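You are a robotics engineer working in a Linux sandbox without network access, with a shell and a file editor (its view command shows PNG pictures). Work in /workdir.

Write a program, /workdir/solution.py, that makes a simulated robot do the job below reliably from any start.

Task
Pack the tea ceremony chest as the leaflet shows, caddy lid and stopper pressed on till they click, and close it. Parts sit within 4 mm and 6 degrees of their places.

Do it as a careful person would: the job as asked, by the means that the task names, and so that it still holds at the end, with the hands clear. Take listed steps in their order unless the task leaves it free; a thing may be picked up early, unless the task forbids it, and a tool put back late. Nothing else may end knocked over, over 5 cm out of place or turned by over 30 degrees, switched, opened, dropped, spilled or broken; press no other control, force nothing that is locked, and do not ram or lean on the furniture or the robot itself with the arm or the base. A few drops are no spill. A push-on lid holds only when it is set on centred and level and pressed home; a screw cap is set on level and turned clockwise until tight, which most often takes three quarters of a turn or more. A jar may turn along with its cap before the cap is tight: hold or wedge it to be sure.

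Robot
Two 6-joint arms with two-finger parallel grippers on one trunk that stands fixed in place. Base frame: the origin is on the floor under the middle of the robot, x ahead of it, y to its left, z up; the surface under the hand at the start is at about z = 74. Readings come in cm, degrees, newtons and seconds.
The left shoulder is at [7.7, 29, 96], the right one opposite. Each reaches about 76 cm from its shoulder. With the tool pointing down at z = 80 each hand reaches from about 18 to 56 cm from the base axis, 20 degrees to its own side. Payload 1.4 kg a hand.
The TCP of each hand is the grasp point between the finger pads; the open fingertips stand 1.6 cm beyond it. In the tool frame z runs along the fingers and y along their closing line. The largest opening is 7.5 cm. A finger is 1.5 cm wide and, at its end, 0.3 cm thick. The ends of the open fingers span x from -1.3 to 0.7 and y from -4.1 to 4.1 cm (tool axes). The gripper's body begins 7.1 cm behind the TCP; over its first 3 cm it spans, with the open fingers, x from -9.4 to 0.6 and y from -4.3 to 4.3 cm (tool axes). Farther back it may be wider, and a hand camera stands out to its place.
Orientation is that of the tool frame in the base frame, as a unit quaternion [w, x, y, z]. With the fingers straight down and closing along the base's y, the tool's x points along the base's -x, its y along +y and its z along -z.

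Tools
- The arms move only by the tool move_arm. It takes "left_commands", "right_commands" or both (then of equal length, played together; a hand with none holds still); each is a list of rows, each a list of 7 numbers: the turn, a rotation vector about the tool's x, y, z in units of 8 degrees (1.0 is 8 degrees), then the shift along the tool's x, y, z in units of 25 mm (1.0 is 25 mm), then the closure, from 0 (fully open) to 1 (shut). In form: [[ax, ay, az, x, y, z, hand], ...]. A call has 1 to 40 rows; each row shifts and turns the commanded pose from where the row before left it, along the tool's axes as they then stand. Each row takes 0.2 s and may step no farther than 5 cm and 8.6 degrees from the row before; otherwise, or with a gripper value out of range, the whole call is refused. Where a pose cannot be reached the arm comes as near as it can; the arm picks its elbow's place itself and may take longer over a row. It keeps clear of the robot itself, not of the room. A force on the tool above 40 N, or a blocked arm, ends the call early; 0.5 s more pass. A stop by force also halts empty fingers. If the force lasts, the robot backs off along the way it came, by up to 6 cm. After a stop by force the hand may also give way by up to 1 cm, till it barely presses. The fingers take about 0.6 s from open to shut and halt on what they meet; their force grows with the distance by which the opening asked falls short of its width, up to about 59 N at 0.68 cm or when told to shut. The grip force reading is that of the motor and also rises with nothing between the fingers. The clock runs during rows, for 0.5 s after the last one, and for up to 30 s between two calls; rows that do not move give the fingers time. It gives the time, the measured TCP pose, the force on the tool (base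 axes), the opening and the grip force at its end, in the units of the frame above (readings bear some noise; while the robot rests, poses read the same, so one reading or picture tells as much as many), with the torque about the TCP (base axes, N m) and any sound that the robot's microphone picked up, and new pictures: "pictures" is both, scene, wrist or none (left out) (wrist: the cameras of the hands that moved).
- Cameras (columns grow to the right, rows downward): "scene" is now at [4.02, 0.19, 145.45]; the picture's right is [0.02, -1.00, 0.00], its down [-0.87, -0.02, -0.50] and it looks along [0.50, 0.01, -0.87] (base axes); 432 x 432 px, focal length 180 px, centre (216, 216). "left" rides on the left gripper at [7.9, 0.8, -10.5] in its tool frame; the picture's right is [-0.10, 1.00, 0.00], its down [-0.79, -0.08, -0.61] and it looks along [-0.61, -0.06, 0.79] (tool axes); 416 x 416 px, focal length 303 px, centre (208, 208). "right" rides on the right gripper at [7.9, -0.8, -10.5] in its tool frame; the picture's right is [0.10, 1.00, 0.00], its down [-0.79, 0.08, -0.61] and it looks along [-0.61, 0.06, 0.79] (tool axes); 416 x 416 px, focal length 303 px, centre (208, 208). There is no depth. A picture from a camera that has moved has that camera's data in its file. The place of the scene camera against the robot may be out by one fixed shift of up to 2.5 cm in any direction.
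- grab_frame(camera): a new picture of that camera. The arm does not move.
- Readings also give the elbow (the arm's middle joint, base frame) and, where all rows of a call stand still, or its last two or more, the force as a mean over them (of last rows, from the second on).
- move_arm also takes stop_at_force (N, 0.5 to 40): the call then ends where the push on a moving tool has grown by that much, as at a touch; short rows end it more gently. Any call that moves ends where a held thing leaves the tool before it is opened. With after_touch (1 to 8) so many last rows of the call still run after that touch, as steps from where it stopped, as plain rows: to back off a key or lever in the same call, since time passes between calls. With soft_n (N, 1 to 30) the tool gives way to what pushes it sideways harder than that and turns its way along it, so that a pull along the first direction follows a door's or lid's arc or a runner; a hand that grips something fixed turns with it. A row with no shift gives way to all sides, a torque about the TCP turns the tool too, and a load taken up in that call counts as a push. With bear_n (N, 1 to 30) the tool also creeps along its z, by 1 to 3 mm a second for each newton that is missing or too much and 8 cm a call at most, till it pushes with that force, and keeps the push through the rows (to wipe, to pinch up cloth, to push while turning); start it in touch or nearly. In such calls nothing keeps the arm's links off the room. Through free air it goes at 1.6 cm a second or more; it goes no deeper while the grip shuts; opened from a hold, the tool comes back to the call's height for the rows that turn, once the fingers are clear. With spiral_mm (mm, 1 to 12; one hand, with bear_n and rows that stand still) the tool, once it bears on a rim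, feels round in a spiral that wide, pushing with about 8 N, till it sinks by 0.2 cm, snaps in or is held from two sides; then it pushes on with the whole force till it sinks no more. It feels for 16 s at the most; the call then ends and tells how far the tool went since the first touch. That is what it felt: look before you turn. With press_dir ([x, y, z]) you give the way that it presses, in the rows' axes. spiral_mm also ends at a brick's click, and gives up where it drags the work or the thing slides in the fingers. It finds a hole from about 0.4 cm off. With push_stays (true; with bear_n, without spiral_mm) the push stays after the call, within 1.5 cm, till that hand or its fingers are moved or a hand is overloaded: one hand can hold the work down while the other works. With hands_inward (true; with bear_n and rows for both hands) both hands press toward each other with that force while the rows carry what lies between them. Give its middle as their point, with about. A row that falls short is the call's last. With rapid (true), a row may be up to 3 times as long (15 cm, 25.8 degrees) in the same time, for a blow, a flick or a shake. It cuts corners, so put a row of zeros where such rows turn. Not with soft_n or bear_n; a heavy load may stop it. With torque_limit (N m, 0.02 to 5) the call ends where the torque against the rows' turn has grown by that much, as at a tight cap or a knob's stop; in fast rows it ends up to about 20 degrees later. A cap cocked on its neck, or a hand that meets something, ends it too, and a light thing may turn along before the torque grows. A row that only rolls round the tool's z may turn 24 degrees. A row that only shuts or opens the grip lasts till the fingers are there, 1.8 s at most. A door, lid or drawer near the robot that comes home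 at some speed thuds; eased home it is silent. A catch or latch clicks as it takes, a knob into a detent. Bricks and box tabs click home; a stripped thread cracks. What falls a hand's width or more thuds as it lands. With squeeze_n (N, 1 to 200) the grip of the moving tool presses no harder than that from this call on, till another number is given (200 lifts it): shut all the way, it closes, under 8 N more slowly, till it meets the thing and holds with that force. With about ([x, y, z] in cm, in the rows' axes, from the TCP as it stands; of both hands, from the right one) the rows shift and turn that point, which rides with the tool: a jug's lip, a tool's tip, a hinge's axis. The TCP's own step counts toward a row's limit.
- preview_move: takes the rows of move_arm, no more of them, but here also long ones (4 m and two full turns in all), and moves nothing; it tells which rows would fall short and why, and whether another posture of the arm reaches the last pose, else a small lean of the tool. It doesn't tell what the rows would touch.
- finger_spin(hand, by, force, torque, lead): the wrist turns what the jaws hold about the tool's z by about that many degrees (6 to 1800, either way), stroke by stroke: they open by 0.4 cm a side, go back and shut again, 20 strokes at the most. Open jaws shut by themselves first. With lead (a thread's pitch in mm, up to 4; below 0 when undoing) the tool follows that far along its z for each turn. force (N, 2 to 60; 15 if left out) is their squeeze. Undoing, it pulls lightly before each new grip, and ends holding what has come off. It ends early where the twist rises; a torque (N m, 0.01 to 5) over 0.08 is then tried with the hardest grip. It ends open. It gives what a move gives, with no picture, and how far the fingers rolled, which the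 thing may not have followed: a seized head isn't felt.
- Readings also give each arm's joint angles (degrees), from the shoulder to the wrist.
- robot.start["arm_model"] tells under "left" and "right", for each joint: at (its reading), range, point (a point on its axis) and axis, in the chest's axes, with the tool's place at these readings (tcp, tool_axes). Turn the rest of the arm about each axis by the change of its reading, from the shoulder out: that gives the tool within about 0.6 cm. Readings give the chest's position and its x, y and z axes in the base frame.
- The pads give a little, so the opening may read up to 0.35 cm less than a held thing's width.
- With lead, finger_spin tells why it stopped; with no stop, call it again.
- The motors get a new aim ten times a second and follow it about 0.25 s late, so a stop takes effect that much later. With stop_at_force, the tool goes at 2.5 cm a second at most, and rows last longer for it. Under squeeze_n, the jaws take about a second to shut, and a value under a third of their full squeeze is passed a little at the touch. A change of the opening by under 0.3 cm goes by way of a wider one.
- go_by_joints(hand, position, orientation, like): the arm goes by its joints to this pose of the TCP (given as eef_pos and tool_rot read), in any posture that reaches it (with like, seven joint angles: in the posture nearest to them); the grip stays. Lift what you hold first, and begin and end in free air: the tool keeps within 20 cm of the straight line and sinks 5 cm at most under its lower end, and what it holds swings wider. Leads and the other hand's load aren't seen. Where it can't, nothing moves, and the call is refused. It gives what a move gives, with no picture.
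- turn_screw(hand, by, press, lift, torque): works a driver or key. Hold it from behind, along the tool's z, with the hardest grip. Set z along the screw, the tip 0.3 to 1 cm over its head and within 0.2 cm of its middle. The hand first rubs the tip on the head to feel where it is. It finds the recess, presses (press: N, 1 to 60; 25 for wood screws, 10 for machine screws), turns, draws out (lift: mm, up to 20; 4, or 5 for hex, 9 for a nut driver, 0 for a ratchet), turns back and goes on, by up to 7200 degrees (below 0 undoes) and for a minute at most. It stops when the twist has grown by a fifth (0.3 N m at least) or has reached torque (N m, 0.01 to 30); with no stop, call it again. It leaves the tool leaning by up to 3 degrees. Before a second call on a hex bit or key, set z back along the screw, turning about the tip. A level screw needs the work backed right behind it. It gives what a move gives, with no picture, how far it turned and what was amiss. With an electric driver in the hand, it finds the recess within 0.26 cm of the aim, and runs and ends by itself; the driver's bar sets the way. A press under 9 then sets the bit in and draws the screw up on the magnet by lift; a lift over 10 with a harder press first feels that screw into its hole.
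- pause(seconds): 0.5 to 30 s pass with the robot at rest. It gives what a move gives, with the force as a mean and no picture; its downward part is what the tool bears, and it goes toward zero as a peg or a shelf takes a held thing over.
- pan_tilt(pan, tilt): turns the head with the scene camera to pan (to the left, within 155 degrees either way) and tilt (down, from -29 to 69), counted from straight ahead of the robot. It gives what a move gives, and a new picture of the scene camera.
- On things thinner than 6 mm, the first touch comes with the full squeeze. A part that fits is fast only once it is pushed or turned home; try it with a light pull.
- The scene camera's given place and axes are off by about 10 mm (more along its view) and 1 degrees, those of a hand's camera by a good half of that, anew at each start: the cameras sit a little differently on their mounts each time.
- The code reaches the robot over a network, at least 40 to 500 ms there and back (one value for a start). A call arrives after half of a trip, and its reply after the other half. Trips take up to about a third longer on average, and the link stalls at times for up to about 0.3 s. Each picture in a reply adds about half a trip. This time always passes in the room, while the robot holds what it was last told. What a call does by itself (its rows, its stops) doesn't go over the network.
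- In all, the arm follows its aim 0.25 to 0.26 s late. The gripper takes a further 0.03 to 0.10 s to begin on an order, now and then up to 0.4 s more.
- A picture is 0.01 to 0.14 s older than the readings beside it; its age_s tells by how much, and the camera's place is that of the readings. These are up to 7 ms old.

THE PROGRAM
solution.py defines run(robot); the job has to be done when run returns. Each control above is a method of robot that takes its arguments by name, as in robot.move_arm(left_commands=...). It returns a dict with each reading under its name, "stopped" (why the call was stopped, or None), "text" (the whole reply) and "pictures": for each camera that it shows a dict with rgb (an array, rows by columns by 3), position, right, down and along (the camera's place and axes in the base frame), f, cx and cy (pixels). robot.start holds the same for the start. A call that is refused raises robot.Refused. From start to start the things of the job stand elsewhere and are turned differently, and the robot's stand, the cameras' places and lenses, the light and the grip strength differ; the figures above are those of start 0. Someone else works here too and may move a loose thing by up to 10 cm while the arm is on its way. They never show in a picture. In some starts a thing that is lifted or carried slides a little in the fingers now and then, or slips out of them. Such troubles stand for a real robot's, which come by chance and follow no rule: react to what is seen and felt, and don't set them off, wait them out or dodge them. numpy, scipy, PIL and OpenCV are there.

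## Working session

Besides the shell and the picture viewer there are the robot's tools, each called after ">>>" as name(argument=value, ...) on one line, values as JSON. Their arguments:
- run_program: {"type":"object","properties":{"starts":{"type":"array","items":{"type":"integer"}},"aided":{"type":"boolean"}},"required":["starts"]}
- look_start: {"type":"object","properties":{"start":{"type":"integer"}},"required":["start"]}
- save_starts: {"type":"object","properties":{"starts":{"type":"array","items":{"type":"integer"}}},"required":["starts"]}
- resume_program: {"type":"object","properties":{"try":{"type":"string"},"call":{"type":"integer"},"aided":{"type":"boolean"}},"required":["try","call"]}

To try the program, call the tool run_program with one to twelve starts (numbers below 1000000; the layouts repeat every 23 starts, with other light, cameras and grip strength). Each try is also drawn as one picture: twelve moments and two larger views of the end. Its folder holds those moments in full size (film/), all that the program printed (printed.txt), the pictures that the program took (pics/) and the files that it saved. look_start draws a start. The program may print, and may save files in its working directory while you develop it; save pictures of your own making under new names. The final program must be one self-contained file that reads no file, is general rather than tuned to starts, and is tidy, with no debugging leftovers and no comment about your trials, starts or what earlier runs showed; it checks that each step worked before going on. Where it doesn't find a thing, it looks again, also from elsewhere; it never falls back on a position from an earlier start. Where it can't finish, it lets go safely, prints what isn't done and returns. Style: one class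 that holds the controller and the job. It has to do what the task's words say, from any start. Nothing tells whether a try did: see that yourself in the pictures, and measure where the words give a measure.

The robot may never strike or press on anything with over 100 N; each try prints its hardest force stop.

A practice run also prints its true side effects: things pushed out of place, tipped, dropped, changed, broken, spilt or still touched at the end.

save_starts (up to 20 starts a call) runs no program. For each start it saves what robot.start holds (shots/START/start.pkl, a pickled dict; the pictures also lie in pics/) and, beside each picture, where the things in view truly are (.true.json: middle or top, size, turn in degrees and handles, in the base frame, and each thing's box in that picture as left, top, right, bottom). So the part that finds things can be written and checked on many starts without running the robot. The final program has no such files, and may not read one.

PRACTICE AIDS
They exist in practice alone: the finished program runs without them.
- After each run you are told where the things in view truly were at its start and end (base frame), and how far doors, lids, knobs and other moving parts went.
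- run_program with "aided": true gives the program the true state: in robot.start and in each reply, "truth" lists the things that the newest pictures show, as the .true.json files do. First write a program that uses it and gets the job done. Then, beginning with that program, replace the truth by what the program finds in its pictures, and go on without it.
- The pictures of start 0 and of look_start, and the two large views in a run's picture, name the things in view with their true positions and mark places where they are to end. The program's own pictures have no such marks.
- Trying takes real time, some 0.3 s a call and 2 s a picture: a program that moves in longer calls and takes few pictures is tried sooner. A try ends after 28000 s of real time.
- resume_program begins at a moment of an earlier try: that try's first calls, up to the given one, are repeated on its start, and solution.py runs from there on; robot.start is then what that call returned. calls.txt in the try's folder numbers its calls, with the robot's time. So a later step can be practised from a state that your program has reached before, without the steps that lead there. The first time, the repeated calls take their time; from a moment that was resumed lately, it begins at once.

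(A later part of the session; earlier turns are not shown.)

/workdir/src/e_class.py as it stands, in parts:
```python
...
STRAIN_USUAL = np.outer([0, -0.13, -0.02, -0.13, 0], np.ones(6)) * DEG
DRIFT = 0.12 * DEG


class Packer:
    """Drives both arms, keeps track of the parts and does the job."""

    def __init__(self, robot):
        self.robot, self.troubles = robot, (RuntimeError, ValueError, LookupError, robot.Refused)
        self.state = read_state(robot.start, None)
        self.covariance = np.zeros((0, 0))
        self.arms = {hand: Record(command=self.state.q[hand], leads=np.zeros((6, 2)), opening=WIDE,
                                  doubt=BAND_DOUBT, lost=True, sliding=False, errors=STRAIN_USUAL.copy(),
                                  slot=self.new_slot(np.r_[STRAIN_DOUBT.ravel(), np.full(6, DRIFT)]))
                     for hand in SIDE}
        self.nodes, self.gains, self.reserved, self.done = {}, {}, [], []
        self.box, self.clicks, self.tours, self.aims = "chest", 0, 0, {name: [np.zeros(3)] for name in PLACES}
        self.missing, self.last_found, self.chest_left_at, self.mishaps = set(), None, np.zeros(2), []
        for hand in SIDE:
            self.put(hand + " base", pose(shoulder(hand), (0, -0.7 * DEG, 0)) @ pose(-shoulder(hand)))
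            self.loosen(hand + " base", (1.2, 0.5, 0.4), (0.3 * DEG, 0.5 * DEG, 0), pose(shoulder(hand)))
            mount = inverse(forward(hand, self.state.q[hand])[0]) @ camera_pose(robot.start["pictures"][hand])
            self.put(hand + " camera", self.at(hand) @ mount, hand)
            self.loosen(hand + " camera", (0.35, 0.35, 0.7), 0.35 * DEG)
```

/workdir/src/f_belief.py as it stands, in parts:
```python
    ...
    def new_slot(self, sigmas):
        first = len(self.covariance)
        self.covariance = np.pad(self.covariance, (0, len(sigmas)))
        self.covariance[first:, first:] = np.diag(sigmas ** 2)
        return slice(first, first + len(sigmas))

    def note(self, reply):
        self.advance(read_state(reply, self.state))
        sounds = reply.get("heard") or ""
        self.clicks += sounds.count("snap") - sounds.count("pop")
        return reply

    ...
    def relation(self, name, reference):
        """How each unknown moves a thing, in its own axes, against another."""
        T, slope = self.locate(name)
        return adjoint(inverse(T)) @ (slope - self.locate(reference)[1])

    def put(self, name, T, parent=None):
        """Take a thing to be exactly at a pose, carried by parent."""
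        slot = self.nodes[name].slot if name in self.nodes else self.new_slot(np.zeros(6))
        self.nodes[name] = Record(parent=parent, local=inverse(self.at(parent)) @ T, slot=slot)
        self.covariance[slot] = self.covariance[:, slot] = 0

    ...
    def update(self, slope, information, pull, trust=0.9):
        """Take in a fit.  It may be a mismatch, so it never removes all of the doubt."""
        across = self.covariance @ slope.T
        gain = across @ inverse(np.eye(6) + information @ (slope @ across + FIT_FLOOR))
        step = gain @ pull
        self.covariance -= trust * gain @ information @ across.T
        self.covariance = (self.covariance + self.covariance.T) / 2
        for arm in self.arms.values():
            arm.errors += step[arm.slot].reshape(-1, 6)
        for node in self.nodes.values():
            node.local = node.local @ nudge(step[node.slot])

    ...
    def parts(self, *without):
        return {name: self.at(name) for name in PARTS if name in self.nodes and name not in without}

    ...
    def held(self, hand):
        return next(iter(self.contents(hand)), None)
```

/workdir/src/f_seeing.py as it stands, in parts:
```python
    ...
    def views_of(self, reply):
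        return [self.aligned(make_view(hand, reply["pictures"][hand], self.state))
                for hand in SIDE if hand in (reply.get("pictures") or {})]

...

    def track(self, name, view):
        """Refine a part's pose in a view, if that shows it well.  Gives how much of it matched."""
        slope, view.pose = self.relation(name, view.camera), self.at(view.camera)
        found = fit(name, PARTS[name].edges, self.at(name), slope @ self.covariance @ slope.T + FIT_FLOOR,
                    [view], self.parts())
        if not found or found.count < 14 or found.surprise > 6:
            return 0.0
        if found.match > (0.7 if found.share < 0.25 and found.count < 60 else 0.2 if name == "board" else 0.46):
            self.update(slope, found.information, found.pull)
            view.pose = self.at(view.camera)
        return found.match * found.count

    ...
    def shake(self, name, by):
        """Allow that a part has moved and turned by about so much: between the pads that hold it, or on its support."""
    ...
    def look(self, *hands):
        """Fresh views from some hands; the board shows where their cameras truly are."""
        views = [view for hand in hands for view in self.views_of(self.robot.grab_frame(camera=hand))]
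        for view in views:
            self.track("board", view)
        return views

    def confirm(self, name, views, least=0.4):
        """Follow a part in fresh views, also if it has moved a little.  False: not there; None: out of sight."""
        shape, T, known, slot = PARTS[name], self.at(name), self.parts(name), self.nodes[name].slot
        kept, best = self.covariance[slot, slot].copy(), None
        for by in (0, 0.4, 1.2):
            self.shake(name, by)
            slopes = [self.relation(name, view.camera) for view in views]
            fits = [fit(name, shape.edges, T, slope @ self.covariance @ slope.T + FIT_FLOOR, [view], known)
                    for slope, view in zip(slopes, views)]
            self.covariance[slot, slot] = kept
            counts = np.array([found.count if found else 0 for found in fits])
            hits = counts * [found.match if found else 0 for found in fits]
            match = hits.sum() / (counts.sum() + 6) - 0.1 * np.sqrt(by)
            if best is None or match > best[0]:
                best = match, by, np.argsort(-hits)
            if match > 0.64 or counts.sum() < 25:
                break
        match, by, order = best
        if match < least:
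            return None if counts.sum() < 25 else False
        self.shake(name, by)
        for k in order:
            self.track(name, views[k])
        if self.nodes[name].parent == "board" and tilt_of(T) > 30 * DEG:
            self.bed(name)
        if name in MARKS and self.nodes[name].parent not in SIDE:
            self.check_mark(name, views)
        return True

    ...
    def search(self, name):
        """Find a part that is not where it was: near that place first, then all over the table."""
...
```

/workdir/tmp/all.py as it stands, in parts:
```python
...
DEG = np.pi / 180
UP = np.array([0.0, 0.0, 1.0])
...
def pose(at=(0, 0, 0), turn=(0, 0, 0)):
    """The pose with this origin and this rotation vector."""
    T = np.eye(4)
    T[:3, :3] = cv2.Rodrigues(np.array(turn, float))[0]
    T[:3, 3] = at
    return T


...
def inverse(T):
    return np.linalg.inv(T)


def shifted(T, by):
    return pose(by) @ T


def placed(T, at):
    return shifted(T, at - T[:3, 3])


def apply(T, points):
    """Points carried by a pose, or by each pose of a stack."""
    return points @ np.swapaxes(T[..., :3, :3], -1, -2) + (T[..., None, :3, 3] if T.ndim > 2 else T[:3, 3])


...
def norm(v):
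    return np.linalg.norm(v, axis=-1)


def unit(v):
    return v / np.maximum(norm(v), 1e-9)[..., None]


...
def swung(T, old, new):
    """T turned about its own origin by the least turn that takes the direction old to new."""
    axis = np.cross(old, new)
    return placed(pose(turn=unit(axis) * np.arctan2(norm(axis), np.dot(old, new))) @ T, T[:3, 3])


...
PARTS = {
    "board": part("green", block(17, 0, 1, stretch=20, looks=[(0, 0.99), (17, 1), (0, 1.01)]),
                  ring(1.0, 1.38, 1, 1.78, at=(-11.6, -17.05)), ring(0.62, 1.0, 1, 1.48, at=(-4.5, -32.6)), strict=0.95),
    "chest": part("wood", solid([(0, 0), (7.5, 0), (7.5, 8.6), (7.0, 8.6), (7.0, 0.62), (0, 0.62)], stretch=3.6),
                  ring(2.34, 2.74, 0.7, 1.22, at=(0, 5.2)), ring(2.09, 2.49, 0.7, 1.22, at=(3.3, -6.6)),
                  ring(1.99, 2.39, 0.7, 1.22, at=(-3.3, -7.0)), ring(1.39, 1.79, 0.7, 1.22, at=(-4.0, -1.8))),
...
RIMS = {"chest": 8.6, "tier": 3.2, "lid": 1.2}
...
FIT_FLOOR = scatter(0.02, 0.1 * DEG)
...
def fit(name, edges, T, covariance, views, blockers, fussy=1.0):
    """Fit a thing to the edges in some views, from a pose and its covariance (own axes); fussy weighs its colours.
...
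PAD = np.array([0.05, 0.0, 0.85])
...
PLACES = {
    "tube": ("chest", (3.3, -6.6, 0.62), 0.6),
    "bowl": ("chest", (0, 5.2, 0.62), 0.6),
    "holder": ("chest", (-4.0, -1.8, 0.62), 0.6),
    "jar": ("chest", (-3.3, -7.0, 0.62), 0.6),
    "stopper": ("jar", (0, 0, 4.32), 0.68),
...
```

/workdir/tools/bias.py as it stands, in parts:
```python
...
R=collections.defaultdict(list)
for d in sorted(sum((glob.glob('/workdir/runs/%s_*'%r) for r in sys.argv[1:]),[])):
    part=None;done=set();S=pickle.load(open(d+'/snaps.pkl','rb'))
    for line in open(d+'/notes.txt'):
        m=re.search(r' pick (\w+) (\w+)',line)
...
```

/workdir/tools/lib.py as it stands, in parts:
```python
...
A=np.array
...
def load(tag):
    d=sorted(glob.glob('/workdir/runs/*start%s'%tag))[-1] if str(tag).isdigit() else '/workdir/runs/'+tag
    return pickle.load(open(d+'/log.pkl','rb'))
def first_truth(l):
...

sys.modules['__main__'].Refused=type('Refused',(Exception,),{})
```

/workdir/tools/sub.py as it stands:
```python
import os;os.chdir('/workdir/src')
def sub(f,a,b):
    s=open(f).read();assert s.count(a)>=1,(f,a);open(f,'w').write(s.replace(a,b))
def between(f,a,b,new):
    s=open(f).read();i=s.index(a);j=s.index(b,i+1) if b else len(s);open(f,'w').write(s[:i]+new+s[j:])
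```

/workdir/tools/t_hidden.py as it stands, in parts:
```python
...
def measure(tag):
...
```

View /workdir/tmp/m.png

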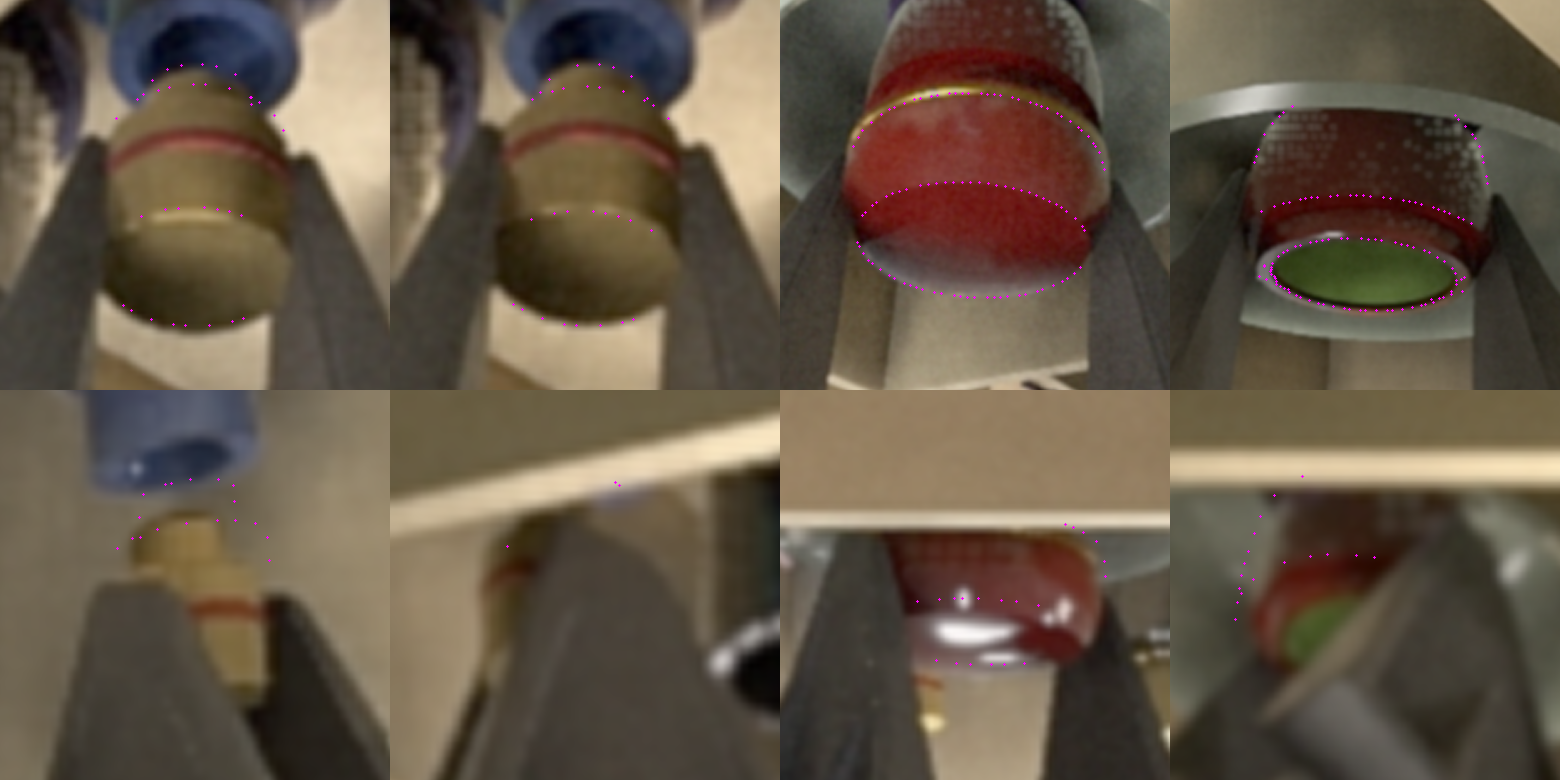

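```bash
cd /workdir/src; PYTHONPATH=../tools python - <<'E'
from sub import *
f='f_seeing.py'
sub(f,'''    def track(self, name, view):
        """Refine a part's pose in a view, if that shows it well.  Gives how much of it matched."""
        slope, view.pose = self.relation(name, view.camera), self.at(view.camera)
        found = fit(name, PARTS[name].edges, self.at(name), slope @ self.covariance @ slope.T + FIT_FLOOR,
                    [view], self.parts())
''','''    def measure(self, name, view):
        """Fit a part to a view within the present doubt.  Gives the fit, and how each unknown bears on it."""
        T, slope, view.pose = self.at(name), self.relation(name, view.camera), self.at(view.camera)
        arm, k = self.arms[view.hand], list(PARTS).index(name)
        sight = slope[:3, arm.depth_slot.start + k] = PARTS[name].middle - apply(inverse(T), view.pose[:3, 3])
        return fit(name, PARTS[name].edges, T @ pose(arm.depth_errors[k] * sight),
                   slope @ self.covariance @ slope.T + FIT_FLOOR, [view], self.parts(name)), slope

    def track(self, name, view):
        """Refine a part's pose in a view, if that shows it well.  Gives how much of it matched."""
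        found, slope = self.measure(name, view)
''')
sub(f,'''        shape, T, known, slot = PARTS[name], self.at(name), self.parts(name), self.nodes[name].slot
''','''        T, slot = self.at(name), self.nodes[name].slot
''')
sub(f,'''            slopes = [self.relation(name, view.camera) for view in views]
            fits = [fit(name, shape.edges, T, slope @ self.covariance @ slope.T + FIT_FLOOR, [view], known)
                    for slope, view in zip(slopes, views)]
''','''            fits = [self.measure(name, view)[0] for view in views]
''')
sub('f_belief.py','''            arm.errors += step[arm.slot].reshape(-1, 6)
''','''            arm.errors += step[arm.slot].reshape(-1, 6)
            arm.depth_errors += step[arm.depth_slot]
''')
sub('e_class.py','''np.full(6, DRIFT)]))
''','''np.full(6, DRIFT)]),
                                  depth_errors=0 * DEPTH_DOUBT, depth_slot=self.new_slot(DEPTH_DOUBT))
''')
sub('e_class.py','''DRIFT = 0.12 * DEG
''','''DRIFT = 0.12 * DEG

# By what share a camera may steadily misjudge the distance of each part from its size.
DEPTH_DOUBT = np.array([0.015 * (name not in ("board", *RIMS)) for name in PARTS])
''')
E
cd ../tools; cat > t_held.py <<'E'
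"""t_held.py parts runs [python to exec]: replay pick-to-dip segments; error in mm along the own sight, across, up"""
from lib import *
import lib,re,collections
names,runs=sys.argv[1].split(','),sys.argv[2].split(',')
for code in sys.argv[3:]: exec(code,vars(lib))
def one(d):
    S=pickle.load(open(d+'/snaps.pkl','rb'));l=pickle.load(open(d+'/log.pkl','rb'));P=None;out=[]
    for line in open(d+'/notes.txt'):
        w=line.split()
        if len(w)<4 or not w[0].isdigit(): continue
        i=int(w[0])
        if w[2]=='pick':
            part,hand,P=w[3],w[4],None
            if part in names and 'last' in w:
                at=max(j for j in S if j<=i);P=Packer.__new__(Packer);vars(P).update(pickle.loads(S[at]));looks=0
                for a in P.arms.values(): a.depth_errors,a.depth_slot=0*lib.DEPTH_DOUBT,P.new_slot(lib.DEPTH_DOUBT)
                if norm(P.at(part)[:3,3]-A(re.search(r'at \[(.*?)\]',line)[1].split(),float))>.05: P=None
        if P is None: continue
        if w[2]=='ERR': P=None;continue
        while at<i:
            at+=1;c,kw,r=l[at]
            if c=='grab_frame':
                if l[at-1][0]!='grab_frame': V=[]
                V+=P.views_of(r)
                if at==i: [P.track('board',v) for v in V]
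            elif 'refused' not in r: P.note(r)
        if w[2]=='see':
            if not P.held(hand): P.shake(part,.05)
            elif w[3]==part:
                looks+=1
                if looks==2: P.shake(part,.12)
            P.confirm(w[3],V)
        if w[2]=='picked':
            if w[4]!='True': P=None;continue
            L=inverse(P.at(hand))@P.at(part);z=L[:3,2];g=apply(inverse(L),PAD)*[0,0,1];p=apply(L,g)*[1,0,1];L=swung(L,z,unit(z*[1,0,1]));L=shifted(L,p-apply(L,g))
            P.put(part,P.at(hand)@L,hand);P.shake(part,.22);getattr(lib,'after_pick',lambda *a:0)(P,part,hand)
        m=re.search(r'@dipped.*TRUE \[(.*?)\]',line)
        if m:
            b,o=PLACES[part][:2];E=pose(-A(o))@inverse(placed(P.at('chest'),P.at(b)[:3,3]))@P.at(part);e=apply(E,PARTS[part].middle)-PARTS[part].middle-A(m[1].split(),float)
            s=unit(apply(P.at(part),PARTS[part].middle)-P.at(hand+' camera')[:3,3]);a=unit(np.cross(UP,s));out.append((part,[*(10*A([s,a,np.cross(s,a)])@e),10*norm(e[:2]),int(d.split('start')[1])]));P=None
    return out
if __name__=='__main__':
    from multiprocessing import Pool
    R=collections.defaultdict(list)
    for o in Pool(2).imap(one,sorted(sum((glob.glob('/workdir/runs/%s_*'%r) for r in runs),[]))):
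        for n,e in o: R[n].append(e)
    for n,r in R.items():
        r=A(r);print(n,len(r),'mean',r[:,:3].mean(0),'sd',r[:,:3].std(0),'xy rms %.2f'%np.sqrt((r[:,3]**2).mean()),'worst',*['%.1f@%d'%tuple(x) for x in r[np.argsort(-r[:,3])[:3],3:]],flush=True)
E
time python t_held.py stopper,cap,caddy 030,031 "DEPTH_DOUBT*=0";  python t_held.py stopper,cap,caddy 030,031
```

```text
stopper 23 mean [ 2.76  0.31 -0.35] sd [1.46 0.66 0.6 ] xy rms 2.44 worst 4.9@56 3.9@30 3.7@53
caddy 34 mean [-1.33  0.26 -0.23] sd [1.71 0.52 0.87] xy rms 1.94 worst 4.2@38 3.7@38 3.6@38
cap 23 mean [ 1.65 -0.17  1.1 ] sd [2.02 0.59 0.95] xy rms 2.88 worst 7.8@37 5.4@44 3.6@44
stopper 23 mean [ 1.61  0.29 -0.37] sd [1.13 0.58 0.55] xy rms 1.59 worst 3.8@30 2.7@37 2.6@49
caddy 34 mean [-0.95  0.27 -0.34] sd [1.64 0.52 0.76] xy rms 1.74 worst 4.0@38 3.6@38 3.5@38
cap 23 mean [-0.07 -0.14  1.13] sd [1.51 0.54 1.05] xy rms 1.77 worst 4.6@44 4.1@46 3.6@37
real	0m56.675s
user	1m46.690s
sys	0m2.396s
```

```bash
cd /workdir/tools; t() { echo "# $*" | cut -c1-100; python t_held.py stopper,cap,caddy 030,031 "$@"; }
AP='def after_pick(P,n,h,f=0.015,s=0):
    k=P.arms[h].depth_slot.start+list(PARTS).index(n);P.covariance[k,k]+=f**2;P.loosen(n,(s,0,s),0,P.at(h))'
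t "DEPTH_DOUBT*=2"; t "$AP"; t "${AP/s=0/s=0.15}";  t "DEPTH_DOUBT*=2" "${AP/s=0/s=0.15}"; grep -n "^def part" -B1 -A16 ../src/a_geom.py;  grep -n "^def solid(" -A32 ../src/a_geom.py
```

```text
# DEPTH_DOUBT*=2
stopper 23 mean [ 1.62  0.28 -0.38] sd [1.4  0.6  0.58] xy rms 1.82 worst 4.8@30 3.9@56 2.6@37
caddy 34 mean [-0.93  0.26 -0.32] sd [1.69 0.52 0.82] xy rms 1.78 worst 4.0@38 4.0@38 3.8@38
cap 23 mean [ 0.12 -0.19  0.98] sd [1.79 0.51 1.17] xy rms 1.87 worst 4.5@44 4.1@46 4.1@37
# def after_pick(P,n,h,f=0.015,s=0):
    k=P.arms[h].depth_slot.start+list(PARTS).index(n);P.covariance[k,k]+=f**2;P.loosen(n,(s,0,s),0,P
stopper 23 mean [ 0.96  0.28 -0.37] sd [1.07 0.63 0.56] xy rms 1.43 worst 4.1@56 2.5@30 2.4@37
caddy 34 mean [-0.71  0.25 -0.27] sd [1.57 0.51 0.79] xy rms 1.59 worst 5.1@50 4.3@38 3.3@17
cap 23 mean [ 0.   -0.11  0.97] sd [2.1  0.86 1.06] xy rms 2.15 worst 5.5@37 4.3@46 3.8@44
# def after_pick(P,n,h,f=0.015,s=0.15):
    k=P.arms[h].depth_slot.start+list(PARTS).index(n);P.covariance[k,k]+=f**2;P.loosen(n,(s,0,s),0,P
stopper 23 mean [ 1.23  0.26 -0.34] sd [1.34 0.71 0.66] xy rms 1.78 worst 6.1@56 2.7@30 2.4@53
caddy 34 mean [-0.48  0.25 -0.31] sd [1.26 0.51 0.75] xy rms 1.36 worst 5.2@50 2.2@38 1.7@57
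cap 23 mean [-0.34 -0.12  0.99] sd [1.76 0.59 1.04] xy rms 1.81 worst 4.6@46 3.8@44 3.5@37
# DEPTH_DOUBT*=2 def after_pick(P,n,h,f=0.015,s=0.15):
    k=P.arms[h].depth_slot.start+list(PARTS).index(n);P.covariance[k,k]+=f**2;P.loosen(n,(s,0,s),0,P
stopper 23 mean [ 1.04  0.34 -0.37] sd [1.09 0.66 0.59] xy rms 1.47 worst 3.5@56 2.7@30 2.3@53
caddy 34 mean [-0.61  0.25 -0.29] sd [1.5  0.51 0.77] xy rms 1.54 worst 5.2@50 4.2@38 2.2@38
cap 23 mean [-0.08 -0.05  0.93] sd [1.91 0.93 1.13] xy rms 2.05 worst 4.8@46 4.5@45 4.4@37
338-
339:def part(colours, *solids, strict=0.25, patches=()):
340-    """Solids joined into a part; strict tells how much the edges of the first one need its colours."""
341-    solids[0].edges[:, 13] = strict
342-    low, high = np.min([s.low for s in solids], 0), np.max([s.high for s in solids], 0)
343-    points = solids[0].edges[:, :3]
344-    return Record(colours=colours.split(), patches=patches, solids=solids, edges=np.vstack([s.edges for s in solids]),
345-                  points=points[solids[0].edges[:, 12] < 240 / len(points)], round=solids[0].stretch is None,
346-                  low=low, high=high, middle=(low + high) / 2, radius=norm(high - low) / 2)
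347-
348-
256:def solid(profile, at=(0, 0), stretch=None, gap=-99.0, looks=None):
257-    """A profile of (radius, height) points swept round a circle.
258-
259-    With stretch it goes round a rectangle whose half length is the radius plus stretch; gap
260-    leaves out the middle of that length.  Looks is another profile to take the visible edges from.
261-    """
262-    profile, at = np.array(profile, float), np.r_[at, 0.0]
263-    sides = 48 if stretch is None else 4
264-    angle = (np.arange(sides) + 0.5) * 2 * np.pi / sides
265-    r, z = (np.array(looks or profile) / (1 if stretch is None else np.sqrt(0.5), 1)).T[..., None]
266-    edges = loft_edges(at + np.stack([r * np.cos(angle), r * np.sin(angle)
267-                                      + (stretch or 0) * np.sign(np.sin(angle)), z.clip(0.07) + 0 * angle], -1))
268-    radius, top = profile.max(0)
269-    inside = np.zeros((int((top + 2 * RIM) / CELL), int((radius + RIM) / CELL)), np.uint8)
270-    cv2.fillPoly(inside, [np.round((profile + [0, RIM]) / CELL).astype(np.int32)], 1)
271-    field = CELL * (cv2.distanceTransform(1 - inside, cv2.DIST_L2, 5)
272-                    - np.maximum(cv2.distanceTransform(inside, cv2.DIST_L2, 5) - 1, 0))
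273-    half = np.array([radius, radius + (stretch or 0), 0])
274-    return Record(at=at, stretch=stretch, gap=gap, field=field, edges=edges[abs(edges[:, 1]) > gap],
275-                  low=at - half + UP * profile[:, 1].min(), high=at + half + UP * top)
276-
277-
278-def solid_distance(body, points):
279-    """Signed distance from a solid, good up to RIM."""
280-    x, y = abs(points[..., 0] - body.at[0]), abs(points[..., 1] - body.at[1])
281-    r = np.hypot(x, y) if body.stretch is None else np.maximum(x, y - body.stretch)
282-    row = np.clip((points[..., 2] + RIM) / CELL + 0.5, 0, body.field.shape[0] - 1).astype(int)
283-    column = np.minimum(r / CELL + 0.5, body.field.shape[1] - 1).astype(int)
284-    return np.maximum(body.field[row, column], body.gap - y)
285-
286-
287-def distance(name, T, points):
288-    """Signed distance of points from a part that has the pose T."""
```

```bash
cd /workdir; ls; wc -l src/*.py; cat tools/build.sh; cat src/b_parts.py
```

```text
__pycache__
old
pics
runs
shots
solution.py
src
start0
sv
tmp
tools
   348 src/a_geom.py
    51 src/b_parts.py
    37 src/c_colour.py
   186 src/c_vision.py
   316 src/c_where.py
   104 src/d_paths.py
   206 src/d_plans.py
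    32 src/e_class.py
   108 src/f_belief.py
   260 src/f_seeing.py
   179 src/g_motion.py
    96 src/h_plan.py
   257 src/i_handle.py
   167 src/y_job.py
    71 src/z_dev.py
  2418 total
#!/bin/sh
# build.sh [final]
cd /workdir
if [ "$1" = final ]; then cat src/[a-y]_*.py > solution.py; else cat src/[a-y]_*.py $@ src/z_dev.py > solution.py; fi
python -m py_compile solution.py && wc -l solution.py
PARTS = {
    "board": part("green", block(17, 0, 1, stretch=20, looks=[(0, 0.99), (17, 1), (0, 1.01)]),
                  ring(1.0, 1.38, 1, 1.78, at=(-11.6, -17.05)), ring(0.62, 1.0, 1, 1.48, at=(-4.5, -32.6)), strict=0.95),
    "chest": part("wood", solid([(0, 0), (7.5, 0), (7.5, 8.6), (7.0, 8.6), (7.0, 0.62), (0, 0.62)], stretch=3.6),
                  ring(2.34, 2.74, 0.7, 1.22, at=(0, 5.2)), ring(2.09, 2.49, 0.7, 1.22, at=(3.3, -6.6)),
                  ring(1.99, 2.39, 0.7, 1.22, at=(-3.3, -7.0)), ring(1.39, 1.79, 0.7, 1.22, at=(-4.0, -1.8))),
    "tier": part("wood", solid([(0, 0), (6.85, 0), (6.85, 0.6), (7.5, 0.6), (7.5, 3.2), (6.9, 3.2), (6.9, 0.62),
                                (0, 0.62)], stretch=3.6), block(0.3, 0.7, 2.48, stretch=5.7),
                 *(ring(1.05, 1.35, 0.7, 1.12, at=(x, 0), stretch=7.6, gap=6) for x in (-3.6, 3.6))),
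    "lid": part("wood", solid([(0, 0), (6.8, 0), (6.8, 0.6), (7.5, 0.6), (7.5, 1.2), (0, 1.2)], stretch=3.6),
                block(0.74, 1.2, 2.6, stretch=3.7)),
    "bowl": part("celadon", solid([(0, 0), (2.25, 0), (2.25, 0.7), (3.55, 1.35), (4.47, 2.6), (4.72, 4.0), (4.8, 5.4),
                                   (4.74, 5.54), (4.6, 5.6), (4.46, 5.54), (4.4, 5.4), (4.3, 4.0), (4.0, 2.8),
                                   (3.3, 1.8), (2.9, 1.6), (0, 1.6)])),
    "pad": part("purple", block(2.1, 0, 0.88)),
    "jar": part("blue", solid([(0, 0), (1.9, 0), (1.88, 2.7), (1.54, 3.5), (1.0, 4.0), (1.0, 5.0), (0.67, 5.0),
                               (0.67, 0.3), (0, 0.3)])),
    "caddy": part("red tea", solid([(0, 0), (1.64, 0), (2.08, 0.7), (2.28, 2.0), (2.3, 2.71), (1.95, 2.72),
                                    (1.63, 3.05), (1.63, 3.1), (0, 3.1)]), patches=ends("red", "tea", 3.1)),
    "cap": part("red", solid([(0, 0.6), (2.0, 0.6), (2.0, 0), (2.33, 0), (2.34, 0.8), (2.04, 1.58), (0.9, 1.88),
                              (0, 2.0)]), patches=ends("red", "red", 2.0)),
    "fan": part("orange", block(0.9, 0, 1.6, stretch=7.6), patches=[
        patch("wood straw" if x and y > 0 else "orange", (0.9 * x, y, 0.8 + 0.8 * z), (0, 1.6, 0), (x, 0, z))
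        for y in (-5.5, 5.5) for x, z in ((1, 0), (-1, 0), (0, 1), (0, -1))]),
    "holder": part("pink", solid([(0, 0), (1.31, 0), (1.3, 3.96), (0.99, 3.96), (0.99, 0.6), (0.8, 0.4), (0, 0.4)])),
    "case": part("brown", solid([(0, 0), (0.66, 0), (0.86, 0.22), (0.86, 1.44), (0.66, 1.66), (0, 1.66)], stretch=7.57),
                 block(0.66, 1.5, 1.69, stretch=0.87, looks=[(0, 1.68), (0.66, 1.69), (0, 1.7)])),
    "tube": part("black grey", solid([(0, 0), (1.99, 0), (1.99, 5.0), (1.69, 5.0), (1.69, 0.6), (1.5, 0.4), (0, 0.4)]),
                 patches=ends("grey", "black", 5.0)),
    "whisk": part("straw", solid([(0, 0), (1.0, 0), (1.35, 0.35), (1.5, 0.95), (1.35, 1.9), (0.9, 3.5), (0.89, 6.8),
                                  (0, 6.8)]), strict=0.15),
    "stopper": part("straw", solid([(0, 0), (0.55, 0), (0.55, 0.68), (0.88, 0.68), (0.89, 2.2), (0, 2.2)])),
    "linen": part("white", block(0.86, 0, 6.0), strict=0.12),
}

# The wooden boxes, each with the height of its upper rim.
RIMS = {"chest": 8.6, "tier": 3.2, "lid": 1.2}

# Parts that are the same either way up.
REVERSIBLE = ("pad", "linen")

# Marks on top that tell which way round a part lies: their y, and their shade in millimetre cells
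# as seen from the robot.  They are the fan's rivet and the writing on the case.
MARKS = {
    "fan": (7.5, ["########", "###++###", "##.  .##", "#+    +#", "#+    +#", "##.  .##", "###++###", "########"]),
    "case": (0.0, ["   .++..++.  .+ .+    ", "  .+######+..+#++#++. ", "    +####.  +####++++ ",
                   "    .####+   +###. .+ ", "  .+######+..###++.++ ", "  .+######+.+##+..+++ ",
                   "   .++###+. +#+   .++ ", "   .++++++. .++   .++ ", "   ..++. ..  .+  .++. "]),
}
```

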